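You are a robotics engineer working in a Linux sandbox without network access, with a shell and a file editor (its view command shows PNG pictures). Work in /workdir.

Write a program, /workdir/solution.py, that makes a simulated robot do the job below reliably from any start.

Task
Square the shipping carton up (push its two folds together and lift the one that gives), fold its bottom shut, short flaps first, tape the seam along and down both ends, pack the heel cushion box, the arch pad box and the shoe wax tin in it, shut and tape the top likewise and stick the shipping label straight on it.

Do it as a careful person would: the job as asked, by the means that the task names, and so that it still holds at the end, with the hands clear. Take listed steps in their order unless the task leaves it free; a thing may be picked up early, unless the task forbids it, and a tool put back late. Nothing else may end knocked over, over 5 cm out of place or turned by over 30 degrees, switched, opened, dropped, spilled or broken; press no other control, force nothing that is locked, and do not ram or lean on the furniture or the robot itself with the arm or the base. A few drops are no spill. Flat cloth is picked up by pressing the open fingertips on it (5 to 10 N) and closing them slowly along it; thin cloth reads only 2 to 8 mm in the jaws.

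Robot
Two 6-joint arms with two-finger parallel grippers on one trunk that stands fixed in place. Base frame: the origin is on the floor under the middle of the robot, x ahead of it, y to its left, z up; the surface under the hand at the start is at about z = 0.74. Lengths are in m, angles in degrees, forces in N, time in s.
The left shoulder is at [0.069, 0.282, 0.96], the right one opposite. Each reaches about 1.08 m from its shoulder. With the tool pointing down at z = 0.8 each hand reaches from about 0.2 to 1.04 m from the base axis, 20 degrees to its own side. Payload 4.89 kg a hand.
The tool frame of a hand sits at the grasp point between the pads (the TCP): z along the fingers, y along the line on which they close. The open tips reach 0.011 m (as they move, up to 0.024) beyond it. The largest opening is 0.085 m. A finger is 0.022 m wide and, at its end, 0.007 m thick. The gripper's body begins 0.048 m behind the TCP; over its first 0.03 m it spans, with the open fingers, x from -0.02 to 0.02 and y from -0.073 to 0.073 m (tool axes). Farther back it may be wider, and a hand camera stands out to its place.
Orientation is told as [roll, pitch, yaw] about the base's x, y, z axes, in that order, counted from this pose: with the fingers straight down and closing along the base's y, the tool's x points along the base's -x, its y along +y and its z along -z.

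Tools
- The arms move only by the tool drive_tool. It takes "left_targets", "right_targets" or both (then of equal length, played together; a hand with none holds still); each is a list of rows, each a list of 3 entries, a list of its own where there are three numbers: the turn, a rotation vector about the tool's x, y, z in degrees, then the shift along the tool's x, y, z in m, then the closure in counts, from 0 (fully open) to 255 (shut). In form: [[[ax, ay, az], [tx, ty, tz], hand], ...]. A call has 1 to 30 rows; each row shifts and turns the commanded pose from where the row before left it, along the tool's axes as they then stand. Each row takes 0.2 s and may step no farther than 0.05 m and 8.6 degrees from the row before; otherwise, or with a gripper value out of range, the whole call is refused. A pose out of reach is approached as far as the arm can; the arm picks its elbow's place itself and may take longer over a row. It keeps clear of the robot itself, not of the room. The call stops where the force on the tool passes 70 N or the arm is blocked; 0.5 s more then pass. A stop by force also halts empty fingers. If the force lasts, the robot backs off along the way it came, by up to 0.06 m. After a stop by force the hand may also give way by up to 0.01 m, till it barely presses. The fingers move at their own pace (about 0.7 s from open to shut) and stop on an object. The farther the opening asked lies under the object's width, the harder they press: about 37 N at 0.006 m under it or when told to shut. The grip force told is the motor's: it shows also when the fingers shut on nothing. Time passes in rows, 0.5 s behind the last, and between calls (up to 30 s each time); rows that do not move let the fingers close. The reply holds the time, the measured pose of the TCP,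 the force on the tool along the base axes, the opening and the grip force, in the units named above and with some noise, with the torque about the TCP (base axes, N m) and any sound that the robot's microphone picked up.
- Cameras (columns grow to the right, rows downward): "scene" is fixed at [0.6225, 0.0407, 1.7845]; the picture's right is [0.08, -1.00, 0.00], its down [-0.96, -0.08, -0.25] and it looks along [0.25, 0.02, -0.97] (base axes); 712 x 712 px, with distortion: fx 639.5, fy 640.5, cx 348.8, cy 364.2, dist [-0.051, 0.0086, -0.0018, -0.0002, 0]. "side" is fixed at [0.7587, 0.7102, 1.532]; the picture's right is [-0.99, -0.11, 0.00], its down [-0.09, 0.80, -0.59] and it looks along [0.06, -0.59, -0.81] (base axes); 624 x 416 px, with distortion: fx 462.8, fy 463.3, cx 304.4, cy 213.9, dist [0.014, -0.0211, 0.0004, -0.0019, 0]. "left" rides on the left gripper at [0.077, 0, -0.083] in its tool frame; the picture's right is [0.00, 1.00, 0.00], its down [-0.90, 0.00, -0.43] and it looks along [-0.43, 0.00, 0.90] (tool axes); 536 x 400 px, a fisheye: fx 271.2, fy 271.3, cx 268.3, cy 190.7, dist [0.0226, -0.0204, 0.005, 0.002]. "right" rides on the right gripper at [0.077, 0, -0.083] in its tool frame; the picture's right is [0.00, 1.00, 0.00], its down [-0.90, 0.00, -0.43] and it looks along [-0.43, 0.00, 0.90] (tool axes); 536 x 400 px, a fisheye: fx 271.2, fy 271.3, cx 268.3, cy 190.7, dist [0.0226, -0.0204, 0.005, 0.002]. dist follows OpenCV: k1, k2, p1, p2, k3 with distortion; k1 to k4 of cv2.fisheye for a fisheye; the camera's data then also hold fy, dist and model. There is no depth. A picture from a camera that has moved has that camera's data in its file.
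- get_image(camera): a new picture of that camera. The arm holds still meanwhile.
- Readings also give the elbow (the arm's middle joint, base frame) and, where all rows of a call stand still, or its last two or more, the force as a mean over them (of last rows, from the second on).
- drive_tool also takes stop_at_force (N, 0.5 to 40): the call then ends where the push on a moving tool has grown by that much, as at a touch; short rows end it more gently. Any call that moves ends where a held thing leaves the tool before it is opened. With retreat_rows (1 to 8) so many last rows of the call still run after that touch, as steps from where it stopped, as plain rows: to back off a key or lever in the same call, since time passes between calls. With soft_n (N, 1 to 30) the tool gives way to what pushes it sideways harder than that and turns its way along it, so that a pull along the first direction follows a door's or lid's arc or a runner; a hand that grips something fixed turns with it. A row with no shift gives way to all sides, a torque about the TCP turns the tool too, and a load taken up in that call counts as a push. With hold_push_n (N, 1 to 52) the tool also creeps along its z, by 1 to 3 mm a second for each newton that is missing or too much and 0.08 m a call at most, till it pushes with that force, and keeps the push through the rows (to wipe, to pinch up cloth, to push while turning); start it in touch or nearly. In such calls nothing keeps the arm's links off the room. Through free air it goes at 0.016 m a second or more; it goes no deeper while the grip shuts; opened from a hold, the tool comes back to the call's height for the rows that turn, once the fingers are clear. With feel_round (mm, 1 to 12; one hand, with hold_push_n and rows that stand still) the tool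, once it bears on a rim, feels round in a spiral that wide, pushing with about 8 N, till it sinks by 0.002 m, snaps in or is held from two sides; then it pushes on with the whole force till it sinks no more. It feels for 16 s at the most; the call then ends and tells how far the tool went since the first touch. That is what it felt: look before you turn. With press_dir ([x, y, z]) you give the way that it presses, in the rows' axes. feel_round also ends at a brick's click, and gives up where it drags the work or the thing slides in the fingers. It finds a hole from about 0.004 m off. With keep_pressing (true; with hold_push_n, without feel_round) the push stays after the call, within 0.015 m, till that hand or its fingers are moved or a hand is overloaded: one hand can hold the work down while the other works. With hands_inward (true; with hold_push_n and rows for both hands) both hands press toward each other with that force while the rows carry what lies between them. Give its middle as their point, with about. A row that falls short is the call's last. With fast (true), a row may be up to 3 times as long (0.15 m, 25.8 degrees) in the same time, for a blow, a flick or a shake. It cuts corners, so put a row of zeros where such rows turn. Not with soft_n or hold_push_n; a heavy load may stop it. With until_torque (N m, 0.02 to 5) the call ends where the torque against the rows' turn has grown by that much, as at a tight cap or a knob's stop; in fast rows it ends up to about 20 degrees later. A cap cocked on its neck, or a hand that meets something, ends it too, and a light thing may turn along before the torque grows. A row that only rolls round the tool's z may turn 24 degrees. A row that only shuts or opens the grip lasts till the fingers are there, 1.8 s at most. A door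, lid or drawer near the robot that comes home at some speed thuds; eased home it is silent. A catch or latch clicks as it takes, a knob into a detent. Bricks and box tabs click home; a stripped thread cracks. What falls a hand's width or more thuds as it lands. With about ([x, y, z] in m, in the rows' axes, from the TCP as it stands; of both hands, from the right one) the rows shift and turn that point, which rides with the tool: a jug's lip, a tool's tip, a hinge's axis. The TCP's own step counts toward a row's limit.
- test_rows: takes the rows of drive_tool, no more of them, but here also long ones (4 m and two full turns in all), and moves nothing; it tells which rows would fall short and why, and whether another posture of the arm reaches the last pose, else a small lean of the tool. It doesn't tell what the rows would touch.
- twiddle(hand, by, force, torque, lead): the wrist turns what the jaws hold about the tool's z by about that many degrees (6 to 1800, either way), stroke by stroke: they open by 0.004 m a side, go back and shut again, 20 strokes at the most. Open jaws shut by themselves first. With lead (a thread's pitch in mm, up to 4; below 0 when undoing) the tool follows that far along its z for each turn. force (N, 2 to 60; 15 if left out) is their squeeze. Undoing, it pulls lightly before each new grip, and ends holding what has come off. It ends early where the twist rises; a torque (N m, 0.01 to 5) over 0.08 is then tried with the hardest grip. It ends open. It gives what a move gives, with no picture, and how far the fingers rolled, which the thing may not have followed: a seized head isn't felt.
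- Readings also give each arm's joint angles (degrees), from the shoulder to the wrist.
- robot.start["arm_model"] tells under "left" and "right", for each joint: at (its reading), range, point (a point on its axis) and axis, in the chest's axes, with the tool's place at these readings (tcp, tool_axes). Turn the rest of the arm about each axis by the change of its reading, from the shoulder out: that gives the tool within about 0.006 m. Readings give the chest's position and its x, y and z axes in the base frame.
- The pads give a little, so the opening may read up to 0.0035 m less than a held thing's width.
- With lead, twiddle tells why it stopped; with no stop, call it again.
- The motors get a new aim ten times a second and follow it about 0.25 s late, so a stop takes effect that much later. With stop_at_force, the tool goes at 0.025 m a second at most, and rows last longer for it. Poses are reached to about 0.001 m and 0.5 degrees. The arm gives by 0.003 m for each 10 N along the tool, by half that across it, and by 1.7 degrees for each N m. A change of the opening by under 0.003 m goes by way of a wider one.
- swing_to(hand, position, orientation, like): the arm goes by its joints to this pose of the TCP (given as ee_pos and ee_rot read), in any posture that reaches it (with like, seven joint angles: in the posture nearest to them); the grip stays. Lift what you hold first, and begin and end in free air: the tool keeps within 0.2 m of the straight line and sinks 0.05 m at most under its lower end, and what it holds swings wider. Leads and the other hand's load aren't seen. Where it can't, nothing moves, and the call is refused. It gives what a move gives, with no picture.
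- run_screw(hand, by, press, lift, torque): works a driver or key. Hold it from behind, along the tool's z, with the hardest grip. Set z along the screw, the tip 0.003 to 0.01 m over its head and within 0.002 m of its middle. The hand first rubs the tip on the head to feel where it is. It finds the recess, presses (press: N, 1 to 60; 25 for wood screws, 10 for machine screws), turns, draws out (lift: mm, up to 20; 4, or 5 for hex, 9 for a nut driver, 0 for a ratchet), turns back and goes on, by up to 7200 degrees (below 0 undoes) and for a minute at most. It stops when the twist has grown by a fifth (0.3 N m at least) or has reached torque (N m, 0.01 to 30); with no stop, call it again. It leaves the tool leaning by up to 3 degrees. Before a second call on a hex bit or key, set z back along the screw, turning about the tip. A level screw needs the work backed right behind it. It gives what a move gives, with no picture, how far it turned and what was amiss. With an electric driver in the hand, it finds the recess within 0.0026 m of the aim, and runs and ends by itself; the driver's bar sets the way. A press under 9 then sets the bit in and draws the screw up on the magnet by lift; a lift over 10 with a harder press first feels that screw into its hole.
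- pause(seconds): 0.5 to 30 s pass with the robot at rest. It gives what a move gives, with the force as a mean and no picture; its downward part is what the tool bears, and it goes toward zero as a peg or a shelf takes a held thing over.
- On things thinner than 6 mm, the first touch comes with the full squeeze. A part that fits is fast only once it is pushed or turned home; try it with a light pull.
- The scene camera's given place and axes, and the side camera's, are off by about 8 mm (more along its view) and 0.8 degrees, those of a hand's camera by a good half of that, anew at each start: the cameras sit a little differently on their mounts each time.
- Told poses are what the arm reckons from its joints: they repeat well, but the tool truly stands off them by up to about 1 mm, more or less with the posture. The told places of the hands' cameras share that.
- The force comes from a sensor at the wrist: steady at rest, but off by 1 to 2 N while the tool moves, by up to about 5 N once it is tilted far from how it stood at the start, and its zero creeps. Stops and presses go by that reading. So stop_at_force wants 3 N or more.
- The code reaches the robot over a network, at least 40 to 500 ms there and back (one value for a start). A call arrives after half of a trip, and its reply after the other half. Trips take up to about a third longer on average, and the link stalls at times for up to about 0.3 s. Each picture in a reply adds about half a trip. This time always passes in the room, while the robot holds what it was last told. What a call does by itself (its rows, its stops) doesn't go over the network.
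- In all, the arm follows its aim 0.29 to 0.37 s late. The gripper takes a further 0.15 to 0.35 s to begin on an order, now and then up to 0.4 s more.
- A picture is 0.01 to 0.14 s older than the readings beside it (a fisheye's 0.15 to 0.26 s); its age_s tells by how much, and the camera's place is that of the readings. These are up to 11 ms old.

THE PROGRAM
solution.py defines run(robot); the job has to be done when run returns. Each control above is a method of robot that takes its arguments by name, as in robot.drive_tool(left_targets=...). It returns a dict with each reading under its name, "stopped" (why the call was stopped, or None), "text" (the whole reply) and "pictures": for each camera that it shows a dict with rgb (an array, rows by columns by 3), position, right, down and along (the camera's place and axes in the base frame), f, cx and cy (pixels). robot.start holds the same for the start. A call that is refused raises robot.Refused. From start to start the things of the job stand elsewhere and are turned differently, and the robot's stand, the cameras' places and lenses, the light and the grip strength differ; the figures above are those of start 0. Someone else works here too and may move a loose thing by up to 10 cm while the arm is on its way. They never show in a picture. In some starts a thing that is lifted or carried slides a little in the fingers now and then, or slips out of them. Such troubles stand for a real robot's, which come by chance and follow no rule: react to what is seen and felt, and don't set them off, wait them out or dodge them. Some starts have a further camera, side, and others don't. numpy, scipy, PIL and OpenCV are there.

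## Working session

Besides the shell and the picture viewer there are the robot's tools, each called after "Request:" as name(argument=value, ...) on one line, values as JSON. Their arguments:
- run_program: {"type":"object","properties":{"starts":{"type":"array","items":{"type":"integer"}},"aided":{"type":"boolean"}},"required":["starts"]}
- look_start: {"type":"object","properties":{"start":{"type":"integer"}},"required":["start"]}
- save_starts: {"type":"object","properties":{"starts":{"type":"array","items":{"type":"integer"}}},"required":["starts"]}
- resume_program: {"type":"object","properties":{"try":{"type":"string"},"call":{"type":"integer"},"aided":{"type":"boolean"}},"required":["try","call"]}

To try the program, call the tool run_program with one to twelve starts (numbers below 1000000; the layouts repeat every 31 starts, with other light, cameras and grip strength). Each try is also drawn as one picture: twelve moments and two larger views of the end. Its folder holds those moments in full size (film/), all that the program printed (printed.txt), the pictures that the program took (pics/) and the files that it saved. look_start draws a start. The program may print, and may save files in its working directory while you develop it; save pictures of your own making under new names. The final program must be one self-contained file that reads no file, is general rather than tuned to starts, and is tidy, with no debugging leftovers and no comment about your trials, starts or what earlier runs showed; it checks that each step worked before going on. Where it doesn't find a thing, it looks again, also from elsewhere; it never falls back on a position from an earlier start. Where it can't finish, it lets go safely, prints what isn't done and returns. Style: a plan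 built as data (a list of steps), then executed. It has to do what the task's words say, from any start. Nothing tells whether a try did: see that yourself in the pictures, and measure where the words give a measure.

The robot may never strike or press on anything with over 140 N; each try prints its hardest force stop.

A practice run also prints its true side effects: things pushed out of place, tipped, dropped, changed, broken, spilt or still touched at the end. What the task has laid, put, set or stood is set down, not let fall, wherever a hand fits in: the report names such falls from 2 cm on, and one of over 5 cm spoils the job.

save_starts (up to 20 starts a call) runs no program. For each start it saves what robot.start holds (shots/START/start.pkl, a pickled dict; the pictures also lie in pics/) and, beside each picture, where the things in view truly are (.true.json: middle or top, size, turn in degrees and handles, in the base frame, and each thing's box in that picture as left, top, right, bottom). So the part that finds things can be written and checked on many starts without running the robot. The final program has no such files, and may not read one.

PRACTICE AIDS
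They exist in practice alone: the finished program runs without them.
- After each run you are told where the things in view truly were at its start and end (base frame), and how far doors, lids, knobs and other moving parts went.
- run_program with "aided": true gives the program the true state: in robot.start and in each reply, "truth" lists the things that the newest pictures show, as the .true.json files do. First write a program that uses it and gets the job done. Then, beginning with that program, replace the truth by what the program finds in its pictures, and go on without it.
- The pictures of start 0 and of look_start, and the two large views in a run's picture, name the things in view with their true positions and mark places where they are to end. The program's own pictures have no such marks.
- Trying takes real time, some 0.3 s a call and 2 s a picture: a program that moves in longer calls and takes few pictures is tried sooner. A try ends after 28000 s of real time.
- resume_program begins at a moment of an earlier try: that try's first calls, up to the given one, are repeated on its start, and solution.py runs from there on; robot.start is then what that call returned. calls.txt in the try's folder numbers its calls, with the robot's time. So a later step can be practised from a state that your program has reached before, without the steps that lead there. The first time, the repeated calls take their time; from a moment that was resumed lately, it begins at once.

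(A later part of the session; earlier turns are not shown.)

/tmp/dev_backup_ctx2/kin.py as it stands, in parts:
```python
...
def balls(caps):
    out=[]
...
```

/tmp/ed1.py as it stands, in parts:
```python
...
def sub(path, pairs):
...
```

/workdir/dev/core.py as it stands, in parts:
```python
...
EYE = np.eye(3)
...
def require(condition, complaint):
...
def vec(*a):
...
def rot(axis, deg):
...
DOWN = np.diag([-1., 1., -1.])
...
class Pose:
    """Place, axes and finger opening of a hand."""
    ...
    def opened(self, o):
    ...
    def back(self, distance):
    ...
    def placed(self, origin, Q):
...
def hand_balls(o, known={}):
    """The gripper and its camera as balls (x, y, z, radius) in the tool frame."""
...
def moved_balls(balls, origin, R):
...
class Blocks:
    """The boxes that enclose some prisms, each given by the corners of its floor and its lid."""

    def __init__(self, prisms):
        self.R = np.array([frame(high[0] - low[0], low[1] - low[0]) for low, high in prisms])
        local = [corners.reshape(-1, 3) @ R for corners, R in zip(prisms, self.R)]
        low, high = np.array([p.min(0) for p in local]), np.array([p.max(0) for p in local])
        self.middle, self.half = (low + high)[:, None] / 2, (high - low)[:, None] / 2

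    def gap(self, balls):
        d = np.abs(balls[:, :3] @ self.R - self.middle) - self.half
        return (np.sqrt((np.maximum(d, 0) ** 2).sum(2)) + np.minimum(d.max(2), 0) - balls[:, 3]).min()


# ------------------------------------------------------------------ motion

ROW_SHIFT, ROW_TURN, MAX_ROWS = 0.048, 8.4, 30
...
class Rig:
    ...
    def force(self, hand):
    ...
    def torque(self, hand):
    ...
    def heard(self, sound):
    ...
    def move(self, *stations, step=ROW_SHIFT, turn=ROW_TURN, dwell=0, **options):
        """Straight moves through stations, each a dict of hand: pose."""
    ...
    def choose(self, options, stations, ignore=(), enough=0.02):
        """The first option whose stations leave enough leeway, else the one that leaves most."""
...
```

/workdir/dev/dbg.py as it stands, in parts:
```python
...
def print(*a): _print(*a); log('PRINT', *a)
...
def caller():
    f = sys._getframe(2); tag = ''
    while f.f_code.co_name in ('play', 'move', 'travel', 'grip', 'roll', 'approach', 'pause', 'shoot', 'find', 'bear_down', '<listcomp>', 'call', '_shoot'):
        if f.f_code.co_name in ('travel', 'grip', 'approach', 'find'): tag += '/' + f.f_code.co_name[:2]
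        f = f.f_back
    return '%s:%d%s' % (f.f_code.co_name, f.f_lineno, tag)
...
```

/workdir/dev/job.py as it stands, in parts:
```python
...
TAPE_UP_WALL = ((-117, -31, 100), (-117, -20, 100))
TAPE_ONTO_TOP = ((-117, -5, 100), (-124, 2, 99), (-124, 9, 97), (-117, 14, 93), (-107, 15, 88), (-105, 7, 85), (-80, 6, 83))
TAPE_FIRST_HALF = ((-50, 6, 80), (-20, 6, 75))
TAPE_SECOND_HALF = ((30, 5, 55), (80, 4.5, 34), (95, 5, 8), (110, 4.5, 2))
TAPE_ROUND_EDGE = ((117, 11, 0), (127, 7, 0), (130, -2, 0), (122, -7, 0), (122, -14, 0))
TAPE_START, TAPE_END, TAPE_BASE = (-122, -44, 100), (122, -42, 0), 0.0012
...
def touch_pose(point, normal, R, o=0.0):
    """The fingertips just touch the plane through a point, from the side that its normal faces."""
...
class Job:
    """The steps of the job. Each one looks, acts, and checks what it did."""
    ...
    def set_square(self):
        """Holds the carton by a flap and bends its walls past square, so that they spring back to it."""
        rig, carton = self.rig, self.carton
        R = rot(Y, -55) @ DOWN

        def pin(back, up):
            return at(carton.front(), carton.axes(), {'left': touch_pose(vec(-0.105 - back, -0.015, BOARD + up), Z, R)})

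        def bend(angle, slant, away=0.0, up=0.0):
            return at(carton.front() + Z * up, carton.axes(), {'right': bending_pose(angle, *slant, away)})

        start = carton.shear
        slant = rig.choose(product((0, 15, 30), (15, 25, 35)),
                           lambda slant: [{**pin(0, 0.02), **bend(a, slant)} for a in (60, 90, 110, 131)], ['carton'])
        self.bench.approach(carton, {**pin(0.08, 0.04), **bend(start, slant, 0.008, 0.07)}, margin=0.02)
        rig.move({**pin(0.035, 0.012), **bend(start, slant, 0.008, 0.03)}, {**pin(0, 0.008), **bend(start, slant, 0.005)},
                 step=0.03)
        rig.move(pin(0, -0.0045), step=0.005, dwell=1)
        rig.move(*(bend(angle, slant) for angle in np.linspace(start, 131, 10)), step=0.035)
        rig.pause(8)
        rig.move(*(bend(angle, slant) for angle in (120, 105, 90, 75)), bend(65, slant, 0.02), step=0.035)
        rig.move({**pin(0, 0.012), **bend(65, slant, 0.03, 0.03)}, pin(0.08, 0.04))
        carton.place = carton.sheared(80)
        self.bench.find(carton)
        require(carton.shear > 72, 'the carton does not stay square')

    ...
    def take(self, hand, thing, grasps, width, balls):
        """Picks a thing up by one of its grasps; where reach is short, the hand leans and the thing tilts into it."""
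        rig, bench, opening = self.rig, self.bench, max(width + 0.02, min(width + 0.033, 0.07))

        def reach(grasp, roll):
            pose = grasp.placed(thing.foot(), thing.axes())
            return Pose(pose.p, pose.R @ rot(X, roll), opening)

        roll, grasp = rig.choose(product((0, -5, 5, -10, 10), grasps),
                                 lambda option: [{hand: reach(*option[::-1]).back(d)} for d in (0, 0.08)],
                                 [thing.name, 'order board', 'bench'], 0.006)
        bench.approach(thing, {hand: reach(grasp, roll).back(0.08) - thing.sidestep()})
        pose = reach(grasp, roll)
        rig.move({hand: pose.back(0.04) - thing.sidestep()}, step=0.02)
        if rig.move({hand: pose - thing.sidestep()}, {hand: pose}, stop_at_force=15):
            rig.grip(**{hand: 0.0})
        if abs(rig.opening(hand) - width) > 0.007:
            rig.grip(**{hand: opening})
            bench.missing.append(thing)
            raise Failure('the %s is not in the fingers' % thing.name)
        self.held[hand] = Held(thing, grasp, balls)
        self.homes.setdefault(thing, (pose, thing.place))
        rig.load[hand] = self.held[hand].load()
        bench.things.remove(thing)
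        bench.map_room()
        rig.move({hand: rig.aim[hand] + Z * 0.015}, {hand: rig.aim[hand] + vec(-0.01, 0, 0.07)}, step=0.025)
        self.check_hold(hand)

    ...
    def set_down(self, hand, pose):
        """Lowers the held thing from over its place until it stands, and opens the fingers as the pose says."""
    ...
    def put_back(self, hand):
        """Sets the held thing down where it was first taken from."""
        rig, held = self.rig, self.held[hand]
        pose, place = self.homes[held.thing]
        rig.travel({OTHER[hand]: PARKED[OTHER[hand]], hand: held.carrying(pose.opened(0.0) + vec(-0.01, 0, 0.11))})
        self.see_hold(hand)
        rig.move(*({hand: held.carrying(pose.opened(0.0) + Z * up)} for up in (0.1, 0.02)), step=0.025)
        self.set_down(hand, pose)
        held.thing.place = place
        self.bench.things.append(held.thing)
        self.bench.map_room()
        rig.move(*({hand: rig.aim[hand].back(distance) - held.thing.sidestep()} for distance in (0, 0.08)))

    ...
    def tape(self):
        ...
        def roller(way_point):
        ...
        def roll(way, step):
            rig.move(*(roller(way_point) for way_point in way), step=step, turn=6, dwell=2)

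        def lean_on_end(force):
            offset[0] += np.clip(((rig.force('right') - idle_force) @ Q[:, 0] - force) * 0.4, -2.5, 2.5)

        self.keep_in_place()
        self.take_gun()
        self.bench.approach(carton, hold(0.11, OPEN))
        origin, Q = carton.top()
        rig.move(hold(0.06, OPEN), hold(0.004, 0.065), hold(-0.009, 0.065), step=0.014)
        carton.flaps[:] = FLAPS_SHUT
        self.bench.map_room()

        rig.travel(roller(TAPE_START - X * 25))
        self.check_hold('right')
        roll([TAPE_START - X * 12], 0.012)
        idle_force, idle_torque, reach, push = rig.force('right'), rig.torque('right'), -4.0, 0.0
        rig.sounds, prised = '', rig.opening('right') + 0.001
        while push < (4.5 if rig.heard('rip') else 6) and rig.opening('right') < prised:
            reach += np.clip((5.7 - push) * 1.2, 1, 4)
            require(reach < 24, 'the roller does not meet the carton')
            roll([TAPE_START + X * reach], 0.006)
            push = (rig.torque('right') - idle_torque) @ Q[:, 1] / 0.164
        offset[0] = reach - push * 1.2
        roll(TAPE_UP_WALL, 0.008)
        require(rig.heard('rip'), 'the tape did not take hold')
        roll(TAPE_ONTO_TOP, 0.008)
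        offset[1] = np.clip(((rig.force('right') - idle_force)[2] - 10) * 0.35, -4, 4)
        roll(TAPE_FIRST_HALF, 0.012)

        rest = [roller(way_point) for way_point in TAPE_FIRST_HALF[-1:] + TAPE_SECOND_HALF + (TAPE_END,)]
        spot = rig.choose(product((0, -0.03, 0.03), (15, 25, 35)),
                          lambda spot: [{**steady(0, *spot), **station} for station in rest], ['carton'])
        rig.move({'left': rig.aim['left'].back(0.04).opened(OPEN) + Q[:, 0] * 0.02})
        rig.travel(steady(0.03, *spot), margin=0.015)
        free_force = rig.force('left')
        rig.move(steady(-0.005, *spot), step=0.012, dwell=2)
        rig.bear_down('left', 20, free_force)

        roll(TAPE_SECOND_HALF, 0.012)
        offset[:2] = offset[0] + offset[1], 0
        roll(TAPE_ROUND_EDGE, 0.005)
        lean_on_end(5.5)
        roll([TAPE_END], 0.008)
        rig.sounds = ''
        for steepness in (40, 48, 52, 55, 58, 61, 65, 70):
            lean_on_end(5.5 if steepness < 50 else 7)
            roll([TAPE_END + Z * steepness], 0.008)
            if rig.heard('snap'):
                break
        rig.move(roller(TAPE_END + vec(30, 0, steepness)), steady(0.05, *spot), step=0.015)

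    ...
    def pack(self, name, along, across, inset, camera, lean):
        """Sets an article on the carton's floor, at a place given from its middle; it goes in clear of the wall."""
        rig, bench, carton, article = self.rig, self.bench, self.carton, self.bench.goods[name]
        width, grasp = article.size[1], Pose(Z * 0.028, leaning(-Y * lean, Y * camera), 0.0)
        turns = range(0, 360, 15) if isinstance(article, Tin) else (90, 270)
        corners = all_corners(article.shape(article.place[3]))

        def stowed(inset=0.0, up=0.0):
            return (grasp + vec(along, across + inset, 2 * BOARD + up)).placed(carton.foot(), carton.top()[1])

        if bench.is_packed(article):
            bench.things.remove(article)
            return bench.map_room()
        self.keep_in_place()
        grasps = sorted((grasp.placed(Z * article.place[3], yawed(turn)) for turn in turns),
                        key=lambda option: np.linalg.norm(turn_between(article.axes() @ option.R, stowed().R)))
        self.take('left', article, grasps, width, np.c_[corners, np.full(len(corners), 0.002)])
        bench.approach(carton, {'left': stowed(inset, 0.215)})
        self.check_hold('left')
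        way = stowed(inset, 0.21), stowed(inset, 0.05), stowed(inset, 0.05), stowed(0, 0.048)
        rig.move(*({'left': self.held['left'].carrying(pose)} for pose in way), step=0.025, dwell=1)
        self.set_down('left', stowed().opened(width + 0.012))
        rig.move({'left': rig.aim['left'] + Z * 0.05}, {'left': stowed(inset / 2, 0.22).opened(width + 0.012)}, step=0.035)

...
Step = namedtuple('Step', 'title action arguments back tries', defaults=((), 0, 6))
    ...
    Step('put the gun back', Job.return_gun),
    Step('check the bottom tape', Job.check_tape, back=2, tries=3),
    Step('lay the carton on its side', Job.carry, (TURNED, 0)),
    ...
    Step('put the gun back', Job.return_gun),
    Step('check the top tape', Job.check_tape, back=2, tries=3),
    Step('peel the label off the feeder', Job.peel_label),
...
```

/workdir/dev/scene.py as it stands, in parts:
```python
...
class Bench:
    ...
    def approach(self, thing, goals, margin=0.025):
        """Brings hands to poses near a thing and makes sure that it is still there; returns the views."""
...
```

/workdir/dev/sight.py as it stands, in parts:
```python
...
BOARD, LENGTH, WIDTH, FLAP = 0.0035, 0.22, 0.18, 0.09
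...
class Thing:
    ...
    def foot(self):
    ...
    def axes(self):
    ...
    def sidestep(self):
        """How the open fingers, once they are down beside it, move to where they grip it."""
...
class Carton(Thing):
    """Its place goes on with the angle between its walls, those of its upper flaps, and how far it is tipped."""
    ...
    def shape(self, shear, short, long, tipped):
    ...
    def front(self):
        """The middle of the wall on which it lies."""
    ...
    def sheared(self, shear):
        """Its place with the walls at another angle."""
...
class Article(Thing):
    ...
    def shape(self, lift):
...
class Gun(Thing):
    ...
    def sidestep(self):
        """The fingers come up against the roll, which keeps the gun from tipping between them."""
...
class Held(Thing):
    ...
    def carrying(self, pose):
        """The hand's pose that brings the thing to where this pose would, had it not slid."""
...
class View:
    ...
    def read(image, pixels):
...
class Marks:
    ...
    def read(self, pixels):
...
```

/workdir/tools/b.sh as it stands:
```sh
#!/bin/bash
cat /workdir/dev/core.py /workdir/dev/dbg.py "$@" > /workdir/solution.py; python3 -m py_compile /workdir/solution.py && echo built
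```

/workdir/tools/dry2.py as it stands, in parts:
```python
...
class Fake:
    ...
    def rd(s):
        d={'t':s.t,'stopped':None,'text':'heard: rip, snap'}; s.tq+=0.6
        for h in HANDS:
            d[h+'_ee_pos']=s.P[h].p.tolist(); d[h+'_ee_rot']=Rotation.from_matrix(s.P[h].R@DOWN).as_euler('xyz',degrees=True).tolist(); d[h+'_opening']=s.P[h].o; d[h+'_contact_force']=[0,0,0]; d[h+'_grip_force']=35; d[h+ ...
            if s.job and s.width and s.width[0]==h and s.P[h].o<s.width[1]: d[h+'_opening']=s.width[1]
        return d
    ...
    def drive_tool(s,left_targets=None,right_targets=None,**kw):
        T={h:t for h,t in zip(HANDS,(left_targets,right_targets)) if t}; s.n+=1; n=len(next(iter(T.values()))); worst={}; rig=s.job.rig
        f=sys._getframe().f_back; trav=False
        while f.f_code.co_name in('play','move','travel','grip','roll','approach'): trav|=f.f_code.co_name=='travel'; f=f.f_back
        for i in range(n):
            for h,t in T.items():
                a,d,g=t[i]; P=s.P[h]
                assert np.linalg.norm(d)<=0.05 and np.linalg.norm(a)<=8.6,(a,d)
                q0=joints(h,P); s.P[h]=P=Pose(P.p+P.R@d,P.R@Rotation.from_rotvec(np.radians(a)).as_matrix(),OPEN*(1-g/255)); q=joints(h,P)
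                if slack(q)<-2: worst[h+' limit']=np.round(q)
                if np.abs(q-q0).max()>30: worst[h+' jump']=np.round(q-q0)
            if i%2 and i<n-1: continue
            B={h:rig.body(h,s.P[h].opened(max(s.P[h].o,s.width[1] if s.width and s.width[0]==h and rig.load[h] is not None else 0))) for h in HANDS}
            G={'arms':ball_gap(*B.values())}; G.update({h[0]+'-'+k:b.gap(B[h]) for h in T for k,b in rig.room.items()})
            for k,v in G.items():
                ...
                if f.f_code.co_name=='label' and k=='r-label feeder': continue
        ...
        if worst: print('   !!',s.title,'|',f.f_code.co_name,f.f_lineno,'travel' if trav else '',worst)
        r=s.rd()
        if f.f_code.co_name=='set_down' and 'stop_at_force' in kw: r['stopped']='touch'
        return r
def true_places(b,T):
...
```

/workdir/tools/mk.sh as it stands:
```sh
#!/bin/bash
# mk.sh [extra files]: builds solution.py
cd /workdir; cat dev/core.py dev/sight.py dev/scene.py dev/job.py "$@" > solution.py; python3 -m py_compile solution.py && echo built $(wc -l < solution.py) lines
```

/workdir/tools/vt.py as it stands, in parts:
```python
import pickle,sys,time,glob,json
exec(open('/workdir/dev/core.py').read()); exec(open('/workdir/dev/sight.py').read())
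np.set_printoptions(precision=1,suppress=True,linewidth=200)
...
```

```bash
cd /workdir; sed -n 80,162p dev/dbg.py; cat /tmp/ed1.py | head -12
```

```text
    self.index = len(D['views'])
    D['views'].append(dict(name=name, call=D['n'], picture={k: v for k, v in picture.items() if k != 'rgb'}, arms=arms.astype(np.float32), mats=dict(mats)))
    _View(self, name, picture, arms, fixes, mats)
View.__init__ = _view_init
_refine = refine
def refine(thing, place, views, others=(), *a, **k):
    fit = _refine(thing, place, views, others, *a, **k)
    D['last'] = D.get('last', []) + [fit]
    if isinstance(thing, Held):
        D['fits'].append(dict(call=D['n'], thing=deepcopy(thing), views=[v.index for v in views], others=others, fixes=deepcopy(views[0].fixes), truth=deepcopy(D['truth'])))
        log('   HELD#%d' % (len(D['fits']) - 1), thing.name, mm(fit.place[:3]), '%.1f share %.2f firm %.0f seen %d' % (fit.place[3], fit.share, fit.firmness, fit.seen))
    return fit
_locate = Bench.locate
def locate(self, thing, views, *a, **k):
    D['last'] = []; before = thing.place.copy(); c0 = time.process_time()
    rec = dict(call=D['n'], thing=deepcopy(thing), views=[v.index for v in views], others=self.others(thing), fixes=deepcopy(self.fixes), args=(a, k))
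    ok = _locate(self, thing, views, *a, **k)
    tp = true_place(thing); rec.update(true=tp, result=thing.place.copy(), ok=ok); D['fits'].append(rec)
    fit = next((f for f in D['last'] if f.place is thing.place), None) or max(D['last'], key=lambda f: f.share)
    out = '   %s#%d %s %s %s | sh %.2f fm %.0f n %d fits %d cpu %.1f' % ('loc' if ok else 'NOTFOUND', len(D['fits']) - 1, thing.name[:9], mm(thing.place[:2]), nn(thing.place[2:] * ([1, 1000] if len(thing.place) == 4 else 1)), fit.share, fit.firmness, fit.seen, len(D['last']), time.process_time() - c0)
    bad = False
    if tp is not None:
        e = thing.place - tp; out += ' | err %s %s' % (mm(e[:2]), nn(e[2:6] if isinstance(thing, Carton) else e[2:3]))
        bad = np.linalg.norm(e[:2]) > 0.007 or abs(e[2]) > 4 or (isinstance(thing, Carton) and (abs(e[3]) > 6 or np.abs(e[4:6]).max() > 25))
        if isinstance(thing, Carton): out += ' ' + tell()
        if bad: out += ' BAD'
        if FALLBACK and (bad or (not ok and not k.get('region'))): thing.place = tp; ok = True; out += ' ->truth'
    if bad or not ok or isinstance(thing, Carton) or not any(thing is t for t in self.things) or np.linalg.norm(thing.place[:2] - before[:2]) > 0.003: log(out)
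    return ok
Bench.locate = locate
_contrast = View.tape_contrast
def _tc(self, points, normal):
    c = _contrast(self, points, normal); D.setdefault('tc', []).append('%s%s' % ('|' * (self.name == 'scene'), '-' if c is None else '%.0f' % (c * 100))); return c
View.tape_contrast = _tc
_require = require
def require(condition, complaint):
    _require(condition, complaint)
_choose = Rig.choose
def choose(self, options, stations, ignore=(), enough=0.02):
    o = _choose(self, options, stations, ignore, enough)
    if not isinstance(o, Pose) and self.leeway(stations(o), ignore) < 0.02: log('      choose', o if not isinstance(o, tuple) else [v for v in o if np.isscalar(v)], '%.3f' % self.leeway(stations(o), ignore))
    return o
Rig.choose = choose
class _P(pickle.Pickler):
    def persistent_id(s, o):
        if isinstance(o, Spy): return 'robot'
        if isinstance(o, View): return 'none'
        if isinstance(o, type) and globals().get(o.__name__) is o and o.__module__ == Job.__module__: return 'cls:' + o.__name__
        if isinstance(o, dict) and 'pictures' in o and 'left_ee_pos' in o: return 'reading'
def freeze(o):
    import io; b = io.BytesIO(); _P(b).dump(o); return b.getvalue()
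def thaw(b, robot=None):
    import io
    class U(pickle.Unpickler):
        def persistent_load(s, i): return None if i == 'none' else robot if i == 'robot' else robot and robot.start if i == 'reading' else globals()[i[4:]]
    return U(io.BytesIO(b)).load()
def dump():
    b = freeze({k: D[k] for k in ('views', 'fits', 'states')}); open('dump.pkl', 'wb').write(b)
def _watched(number, step):
    def action(job, *a):
        D['states'][D['n']] = (number, freeze(job)); dump()
        log('== step', number, step.title, 'after call', D['n'], 'rss', __import__('resource').getrusage(0).ru_maxrss >> 10)
        try: return step.action(job, *a)
        except Exception as e:
            log('FAILURE', e, [(f.name, f.lineno) for f in traceback.extract_tb(e.__traceback__)][1:]); raise
        finally:
            if D.get('tc'): log('   tape', ' '.join(D.pop('tc')))
    return step._replace(action=action)
PLAN = [_watched(i, s) for i, s in enumerate(PLAN)]
_run, _Job = run, Job.__init__
def run(robot):
    global PLAN
    spy = Spy(robot)
    if RESUME:
        D['n'], number, blob = pickle.loads(zlib.decompress(base64.b64decode(RESUME)))
        def init(self, robot):
            _Job(self, robot); self.__dict__.update(thaw(blob, spy).__dict__); self.bench.calibrate = lambda views: None
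        Job.__init__ = init; PLAN = PLAN[number:]
    if globals().get('LAST_STEP'): PLAN = PLAN[:len(PLAN) - (STEPS - 1 - LAST_STEP)]
    try: _run(spy)
    except Exception: log(traceback.format_exc()); raise
    finally: dump()
STEPS = len(PLAN)
import re
def sub(path, pairs):
    s=open(path).read()
    for a,b in pairs:
        assert s.count(a)==1,(path,s.count(a),a)
        s=s.replace(a,b)
    open(path,'w').write(s)
```

```bash
cd /workdir; cat > /tmp/a.py <<'E'
exec(open('/workdir/tools/dd.py').read())
c=Carton('c',0.78,0,0,17.5,0,0,0); fr=c.front()
def gaps(shear,x,y,pitch,up,R0=DOWN):
    parts=c.parts(c.sheared(shear))
    p=touch_pose(vec(x,y,BOARD+up),Z,rot(Y,-pitch)@R0).placed(fr,EYE); b=moved_balls(hand_balls(0),p.p,p.R)
    g=[Blocks([q.corners]).gap(b)*1000 for q in parts]
    return np.round([g[i] for i in (1,7,10)])
names=[np.round((q.corners.mean((0,1))-fr)*1000) for q in c.parts()]; print(names)
for x,y,pitch in [(-.105,-.015,55),(-.105,-.03,55),(-.105,-.04,55),(-.115,-.015,55),(-.115,-.03,55),(-.12,-.03,55),(-.12,-.02,55),(-.115,-.03,62),(-.105,-.03,65),(-.125,-.02,50),(-.125,-.025,55)]:
    print(x,y,pitch,'17:',gaps(17,x,y,pitch,0.008),gaps(17,x,y,pitch,0.0),'131:',gaps(131,x,y,pitch,0))
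E
python3 /tmp/a.py
```

```text
[array([   0., -196.,   29.]), array([ -92., -196.,   29.]), array([  92., -196.,   29.]), array([0., 0., 2.]), array([-96.,   0.,   2.]), array([96.,  0.,  2.]), array([ 0., 25., 32.]), array([-92.,  25.,  32.]), array([92., 25., 32.]), array([   0., -172.,   59.]), array([ -96., -172.,   59.]), array([  96., -172.,   59.])]
-0.105 -0.015 55 17: [74. -7. 12.] [70. -6. 11.] 131: [13. 91. 53.]
-0.105 -0.03 55 17: [63. -7.  1.] [58. -7.  2.] 131: [  6. 103.  58.]
-0.105 -0.04 55 17: [56. -6. -5.] [51. -7.  2.] 131: [  0. 111.  62.]
-0.115 -0.015 55 17: [78. -5. 18.] [73. -3. 19.] 131: [20. 95. 60.]
-0.115 -0.03 55 17: [66. -3.  8.] [62.  0. 10.] 131: [ 13. 107.  65.]
-0.12 -0.03 55 17: [68. -0. 12.] [64.  3. 14.] 131: [ 17. 109.  69.]
-0.12 -0.02 55 17: [76. -1. 18.] [72.  2. 20.] 131: [ 22. 102.  66.]
-0.115 -0.03 62 17: [64. -0. 12.] [61.  4. 15.] 131: [ 18. 106.  78.]
-0.105 -0.03 65 17: [59. -5.  6.] [55. -4. 11.] 131: [ 13. 100.  77.]
-0.125 -0.02 50 17: [78. -2. 20.] [75.  4. 20.] 131: [ 22. 104.  60.]
-0.125 -0.025 55 17: [74.  1. 19.] [70.  7. 20.] 131: [ 23. 108.  71.]
```

```bash
cd /workdir; cp -r dev bak/dev_034; cat > /tmp/e.py <<'E'
exec(open('/tmp/ed1.py').read().split('\nsub(')[0])
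sub('/workdir/dev/job.py',[
("touch_pose(vec(-0.105 - back, -0.015, BOARD + up), Z, R)","touch_pose(vec(-0.124 - back, -0.026, BOARD + up), Z, R)"),
("""        self.bench.approach(carton, {**pin(0.08, 0.04), **bend(start, slant, 0.008, 0.07)}, margin=0.02)
        rig.move({**pin(0.035, 0.012), **bend(start, slant, 0.008, 0.03)}, {**pin(0, 0.008), **bend(start, slant, 0.005)},
""","""        self.bench.approach(carton, {**pin(0.06, 0.04), **bend(start, slant, 0.008, 0.07)}, margin=0.02)
        rig.move({**pin(0.025, 0.01), **bend(start, slant, 0.008, 0.03)}, {**pin(0, 0.005), **bend(start, slant, 0.005)},
"""),
("rig.move({**pin(0, 0.012), **bend(65, slant, 0.03, 0.03)}, pin(0.08, 0.04))","rig.move({**pin(0, 0.012), **bend(65, slant, 0.03, 0.03)}, pin(0.06, 0.04))"),
# take: narrower openings
("""        rig, bench, opening = self.rig, self.bench, max(width + 0.02, min(width + 0.033, 0.07))

        def reach(grasp, roll):
            pose = grasp.placed(thing.foot(), thing.axes())
            return Pose(pose.p, pose.R @ rot(X, roll), opening)

        roll, grasp = rig.choose(product((0, -5, 5, -10, 10), grasps),
                                 lambda option: [{hand: reach(*option[::-1]).back(d)} for d in (0, 0.08)],
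                                 [thing.name, 'order board', 'bench'], 0.006)
        bench.approach(thing, {hand: reach(grasp, roll).back(0.08) - thing.sidestep()})
        pose = reach(grasp, roll)
""","""        rig, bench = self.rig, self.bench
        openings = (max(width + 0.02, min(width + 0.033, 0.07)), width + 0.015, width + 0.01)

        def reach(opening, roll, grasp):
            pose = grasp.placed(thing.foot(), thing.axes())
            return Pose(pose.p, pose.R @ rot(X, roll), opening)

        opening, roll, grasp = rig.choose(product(openings, (0, -5, 5, -10, 10), grasps),
                                          lambda option: [{hand: reach(*option).back(d)} for d in (0, 0.08)],
                                          [thing.name, 'order board', 'bench'], 0.004)
        bench.approach(thing, {hand: reach(opening, roll, grasp).back(0.08) - thing.sidestep()})
        pose = reach(opening, roll, grasp)
"""),
# put_back: gentle descent
("""        rig.move(*({hand: held.carrying(pose.opened(0.0) + Z * up)} for up in (0.1, 0.02)), step=0.025)
        self.set_down(hand, pose)
""","""        rig.move(*({hand: held.carrying(pose.opened(0.0) + Z * up)} for up in (0.1, 0.02)), step=0.025, stop_at_force=12)
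        self.set_down(hand, pose)
"""),
("""        rig.move(*({'left': self.held['left'].carrying(pose)} for pose in way), step=0.025, dwell=1)
""","""        lowered = rig.move(*({'left': self.held['left'].carrying(pose)} for pose in way), step=0.025, dwell=1, stop_at_force=20)
        require(lowered, 'something is in the way')
"""),
# tape
("""            rig.move(*(roller(way_point) for way_point in way), step=step, turn=6, dwell=2)

        def lean_on_end(force):
            offset[0] += np.clip(((rig.force('right') - idle_force) @ Q[:, 0] - force) * 0.4, -2.5, 2.5)
""","""            rig.move(*(roller(way_point) for way_point in way), step=step, turn=6, dwell=2)

        def lay(way, step):
            roll(way, step)
            require(not rig.heard('snap'), 'the tape has torn')

        def lean_on_end(force):
            \"\"\"Corrects the way toward this push on the far wall; tells whether the push is nearly there.\"\"\"
            excess = (rig.force('right') - idle_force) @ Q[:, 0] - force
            offset[0] += np.clip(excess * 0.4, -2.5, 2.5)
            return excess > -2.5
"""),
("""        rig.sounds, prised = '', rig.opening('right') + 0.001
        while push < (4.5 if rig.heard('rip') else 6) and rig.opening('right') < prised:
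""","""        rig.sounds, shut, walls = '', rig.opening('right'), []
        while push < 6 - 1.5 * rig.heard('rip') and rig.opening('right') < shut + 0.001 - 0.0006 * rig.heard('rip'):
"""),
("""            push = (rig.torque('right') - idle_torque) @ Q[:, 1] / 0.164
        offset[0] = reach - push * 1.2
        roll(TAPE_UP_WALL, 0.008)
        require(rig.heard('rip'), 'the tape did not take hold')
        roll(TAPE_ONTO_TOP, 0.008)
""","""            push = (rig.torque('right') - idle_torque) @ Q[:, 1] / 0.164
            walls += [reach - push * 1.2] * bool(push > 3)
        offset[0] = min(walls, default=reach - push * 1.2)
        lay(TAPE_UP_WALL, 0.008)
        require(rig.heard('rip'), 'the tape did not take hold')
        lay(TAPE_ONTO_TOP, 0.008)
"""),
("        roll(TAPE_FIRST_HALF, 0.012)\n","        lay(TAPE_FIRST_HALF, 0.012)\n"),
("""        roll(TAPE_SECOND_HALF, 0.012)
        offset[:2] = offset[0] + offset[1], 0
        roll(TAPE_ROUND_EDGE, 0.005)
        lean_on_end(5.5)
        roll([TAPE_END], 0.008)
        rig.sounds = ''
""","""        lay(TAPE_SECOND_HALF, 0.012)
        offset[:2] = offset[0] + offset[1], 0
        lay(TAPE_ROUND_EDGE, 0.005)
        for _ in range(5):
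            if lean_on_end(5.5):
                break
            lay(TAPE_ROUND_EDGE[-1:], 0.005)
        roll([TAPE_END], 0.008)
        rig.sounds = ''
"""),
("Step('check the bottom tape', Job.check_tape, back=2, tries=3)","Step('check the bottom tape', Job.check_tape, back=2, tries=4)"),
("Step('check the top tape', Job.check_tape, back=2, tries=3)","Step('check the top tape', Job.check_tape, back=2, tries=4)"),
])
sub('/workdir/dev/core.py',[
('''    """The boxes that enclose some prisms, each given by the corners of its floor and its lid."""
''','''    """The boxes or cylinders that enclose some prisms, each given by the corners of its floor and its lid."""
'''),
("""        self.middle, self.half = (low + high)[:, None] / 2, (high - low)[:, None] / 2

    def gap(self, balls):
        d = np.abs(balls[:, :3] @ self.R - self.middle) - self.half
""","""        self.middle, self.half = (low + high)[:, None] / 2, (high - low)[:, None] / 2
        self.cylinders = [i for i, corners in enumerate(prisms) if corners.shape[1] > 4]

    def gap(self, balls):
        d = np.abs(balls[:, :3] @ self.R - self.middle)
        for i in self.cylinders:
            d[i, :, 0], d[i, :, 1] = np.hypot(d[i, :, 0], d[i, :, 1]), 0
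        d -= self.half
"""),
])
E
python3 /tmp/e.py; grep -h "tape:1578\|tape:1572" runs/034_start{44,51,59,60,62,42,50}/log.txt | awk '{print $3,$8,$9,$10,$12,$13,$14,$15,$16,$17}' | head -70; grep -c "heard:.*snap" runs/03[34]*/log.txt
```

```text
tape:1572[4] F-3.3 -2.7 -0.3 T-0.32 0.23 -0.17 g40  
tape:1578[4] F-2.0 -2.9 0.5 T-0.54 0.13 -0.20 g40  
tape:1578[3] F0.7 -4.5 -0.9 T-0.62 -0.34 -0.19 g40 heard: rip
tape:1578[3] F1.0 -5.9 -0.1 T-0.86 -0.41 -0.19 g40  
tape:1572[4] F-2.5 -2.5 -0.9 T-0.26 0.20 -0.09 g40  
tape:1578[4] F-2.1 -3.7 0.3 T-0.54 0.06 -0.14 g40  
tape:1578[3] F0.2 -4.3 -0.5 T-0.77 -0.25 -0.08 g40  
tape:1578[3] F1.1 -5.5 0.1 T-0.81 -0.39 -0.03 g40 heard: rip
tape:1572[4] F0.5 0.2 -3.3 T-0.03 0.04 -0.08 g45  
tape:1578[4] F0.4 0.6 -3.4 T-0.03 0.03 -0.10 g44  
tape:1578[3] F3.1 -1.3 -3.0 T-0.35 -0.27 -0.07 g45  
tape:1578[3] F4.6 -2.7 -2.9 T-0.55 -0.58 -0.11 g45 heard: rip
tape:1572[4] F1.0 0.9 -3.3 T-0.03 0.04 -0.07 g45  
tape:1578[4] F0.6 0.7 -3.4 T-0.02 0.02 -0.09 g45  
tape:1578[3] F2.8 -1.2 -3.1 T-0.33 -0.34 -0.06 g44  
tape:1578[3] F4.7 -3.3 -3.0 T-0.62 -0.60 0.05 g45 heard: rip
tape:1572[4] F1.3 -3.8 -2.0 T-0.12 0.21 0.47 g45  
tape:1578[4] F2.5 -4.6 -1.9 T-0.21 0.09 0.51 g45  
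tape:1578[3] F4.3 -6.6 -2.9 T-0.46 -0.32 0.49 g45 heard: rip
tape:1578[3] F4.9 -7.8 -1.6 T-0.62 -0.43 0.44 g44  
tape:1572[4] F1.7 -4.6 -2.3 T-0.07 0.21 0.61 g45  
tape:1578[4] F3.3 -5.1 -2.0 T-0.34 -0.08 0.51 g45 heard: rip
tape:1578[3] F5.6 -6.9 -1.4 T-0.62 -0.33 0.61 g45  
tape:1572[4] F0.3 2.5 -1.7 T-0.45 0.23 -0.16 g40  
tape:1578[4] F1.2 1.6 -1.6 T-0.61 0.04 -0.23 g40 heard: rip
tape:1578[3] F2.2 -0.7 -1.3 T-0.92 -0.33 -0.34 g40  
tape:1578[3] F3.6 -0.7 -0.3 T-1.10 -0.32 -0.28 g41  
tape:1572[4] F0.4 2.5 -1.1 T-0.51 0.32 -0.15 g40  
tape:1578[4] F-0.1 2.0 -1.9 T-0.50 0.17 -0.22 g40  
tape:1578[3] F1.9 0.5 -1.4 T-0.81 -0.12 -0.21 g40  
tape:1578[3] F3.4 -0.5 -2.0 T-1.01 -0.46 -0.20 g40 heard: rip
tape:1572[4] F-1.2 3.3 -5.8 T0.12 -0.10 -0.40 g33  
tape:1578[4] F-1.4 2.7 -6.1 T0.12 -0.21 -0.47 g33  
tape:1578[3] F0.8 0.6 -5.1 T-0.25 -0.51 -0.46 g33  
tape:1578[3] F2.2 -1.2 -5.0 T-0.39 -0.72 -0.37 g34 heard: rip
tape:1572[4] F-1.2 2.8 -4.6 T-0.03 0.02 -0.38 g33  
tape:1578[4] F-0.2 1.9 -5.3 T-0.09 -0.29 -0.38 g33  
tape:1578[3] F2.0 -0.6 -4.2 T-0.35 -0.55 -0.25 g33 heard: rip
tape:1578[3] F2.2 -1.1 -4.7 T-0.42 -0.70 -0.27 g33  
tape:1572[4] F-4.5 -0.6 -3.7 T-0.03 -0.01 -0.71 g40  
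tape:1578[4] F-2.7 -1.9 -3.9 T-0.12 -0.28 -0.65 g40  
tape:1578[3] F0.4 -2.9 -4.3 T-0.34 -0.63 -0.61 g40 heard: rip
tape:1578[3] F0.6 -4.0 -3.8 T-0.50 -0.70 -0.61 g40  
tape:1572[4] F-3.8 0.2 -4.3 T0.06 -0.06 -0.67 g40  
tape:1578[4] F-2.7 -0.3 -4.4 T0.07 -0.05 -0.51 g39  
tape:1578[3] F-1.5 -1.7 -4.5 T-0.25 -0.50 -0.68 g40  
tape:1578[3] F-0.1 -2.6 -4.7 T-0.42 -0.75 -0.64 g40 heard: rip
tape:1572[4] F-1.6 -1.3 -3.7 T0.01 -0.02 -0.01 g34  
tape:1578[4] F-0.2 -2.2 -3.9 T-0.18 -0.21 -0.02 g35  
tape:1578[3] F1.6 -4.4 -3.3 T-0.46 -0.48 -0.01 g35 heard: rip
tape:1578[3] F2.8 -4.8 -3.3 T-0.60 -0.62 -0.02 g35  
runs/033_start22/log.txt:4
runs/033_start24/log.txt:2
runs/033_start33/log.txt:2
runs/033_start37/log.txt:2
runs/034_start42/log.txt:2
runs/034_start44/log.txt:2
runs/034_start47/log.txt:8
runs/034_start50/log.txt:1
runs/034_start51/log.txt:2
runs/034_start59/log.txt:2
runs/034_start60/log.txt:2
runs/034_start62/log.txt:2
```

```bash
cd /workdir; grep "snap" runs/033_start22/log.txt | cut -c1-60; cat > /tmp/e.py <<'E'
exec(open('/tmp/ed1.py').read().split('\nsub(')[0])
sub('/workdir/dev/job.py',[("""        roll([TAPE_END], 0.008)
        rig.sounds = ''
""","""        roll([TAPE_END], 0.008)
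""")])
E
python3 /tmp/e.py; echo "LAST_STEP = 4" > /tmp/last.py; tools/mk.sh dev/dbg.py /tmp/last.py; OMP_NUM_THREADS=1 python3 tools/dry2.py 19 27 | cut -c1-200
```

```text
152 308.5 tape:1593[6] |r 565 190 1047 F-1.3 1.8 -2.3 o22.3 
218 434.2 tape:1593[4] |r 576 172 1053 F-1.6 0.6 -2.4 o22.7 
399 779.5 tape:1593[18] |r 557 194 943 F0.9 -0.2 -0.8 o22.7 
401 788.9 put_back:1514/tr[30] |l 621 421 1080 F0.4 0.2 -0.2
built 2005 lines
== start 19
   flat [ 0.853  0.022 16.   ] -> [array([0.81, 0.01, 0.  ])] work [0.735 0.025]
   !! push the folds together and lift one | open_up 1313  {'l-order board': -0.002}
   !! push the folds together and lift one | open_up 1317  {'l-order board': -0.0004}
   !! tape the bottom | take 1475  {'r-tape gun': 0.0001}
   FAIL tape the bottom the tape has torn [('tape', 1594), ('lay', 1566), ('require', 26)]
   calls 55 pics 48 sim 212 cpu 11.0
== start 27
   flat [ 0.843 -0.039  3.   ] -> [array([ 0.75 , -0.003,  0.   ])] work [ 0.735 -0.02 ]
   !! tape the bottom | take 1475  {'r-tape gun': 0.0001}
   FAIL tape the bottom the tape has torn [('tape', 1594), ('lay', 1566), ('require', 26)]
   calls 55 pics 48 sim 210 cpu 10.8
```

```bash
cd /workdir; python3 - <<'E'
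exec(open('/tmp/ed1.py').read().split('\nsub(')[0])
sub('/workdir/tools/dry2.py',[("'text':'heard: rip, snap'}","'text':'heard: rip'}"),
("        r=s.rd()\n","        r=s.rd()\n        if f.f_code.co_name=='tape' and f.f_locals.get('steepness',0)>=55: r['text']='heard: snap'\n"),
("in('play','move','travel','grip','roll','approach')","in('play','move','travel','grip','roll','lay','approach')")])
sub('/workdir/dev/dbg.py',[("'grip', 'roll', 'approach', 'pause'","'grip', 'roll', 'lay', 'approach', 'pause'")])
E
tools/mk.sh dev/dbg.py /tmp/last.py; OMP_NUM_THREADS=1 python3 tools/dry2.py 19 | cut -c1-200; sed -n '/399 779/,/== step 21/p' runs/033_start22/log.txt | cut -c1-200
```

```text
built 2005 lines
== start 19
   flat [ 0.853  0.022 16.   ] -> [array([0.81, 0.01, 0.  ])] work [0.735 0.025]
   !! push the folds together and lift one | open_up 1313  {'l-order board': -0.002}
   !! push the folds together and lift one | open_up 1317  {'l-order board': -0.0004}
   !! tape the bottom | take 1475  {'r-tape gun': 0.0001}
   !! pack the heel cushion box | pack 1672  {'l-carton': -0.0}
   !! pack the heel cushion box | set_down 1515  {'l-carton': -0.0}
   !! tape the top | take 1475  {'r-tape gun': 0.0001}
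   !! put the gun back | put_back 1528 travel {'r-carton': 0.0005}
   !! peel the label off the feeder | peel_label 1696  {'r-label feeder': 0.0004}
   calls 192 pics 119 sim 658 cpu 24.4
399 779.5 tape:1593[18] |r 557 194 943 F0.9 -0.2 -0.8 o22.7 T-0.19 0.57 0.07 g24 heard: rip, snap, rip
400 781.7 tape:1596[7] |l 785 98 921 F1.5 0.7 -0.9 o0.0 |r 536 213 943 F0.9 -0.2 -2.2 o22.7 T-0.05 0.38 0.05 g24
== step 20 put the gun back after call 400 rss 347
401 788.9 put_back:1514/tr[30] |l 621 421 1080 F0.4 0.2 -0.2 o85.3 |r 913 -302 890 F0.7 1.7 -3.6 o22.0 heard: snap
402 790.4 put_back:1514/tr[3] |l 621 421 1080 F0.1 0.0 0.0 o85.3 |r 908 -333 879 F0.8 1.2 -3.4 o22.0
   HELD#63 tape gun 2.2 1.3 2.1 -4.9 share 1.00 firm 7 seen 22
405 793.8 put_back:1516[5] |r 919 -335 791 F1.2 1.1 -3.9 o22.0
406 796.0 set_down:1501[12] |r 919 -336 770 F0.8 0.9 -1.9 o22.0 STOP in row 8 (right hand): the force on the tool changed
407 797.7 set_down:1508/gr[1] |r 918 -336 770 F1.3 0.8 0.2 o54.7
408 799.1 put_back:1521[3] |r 919 -366 848 F0.7 0.4 0.1 o54.7
== step 21 check the top tape after call 408 rss 347
```

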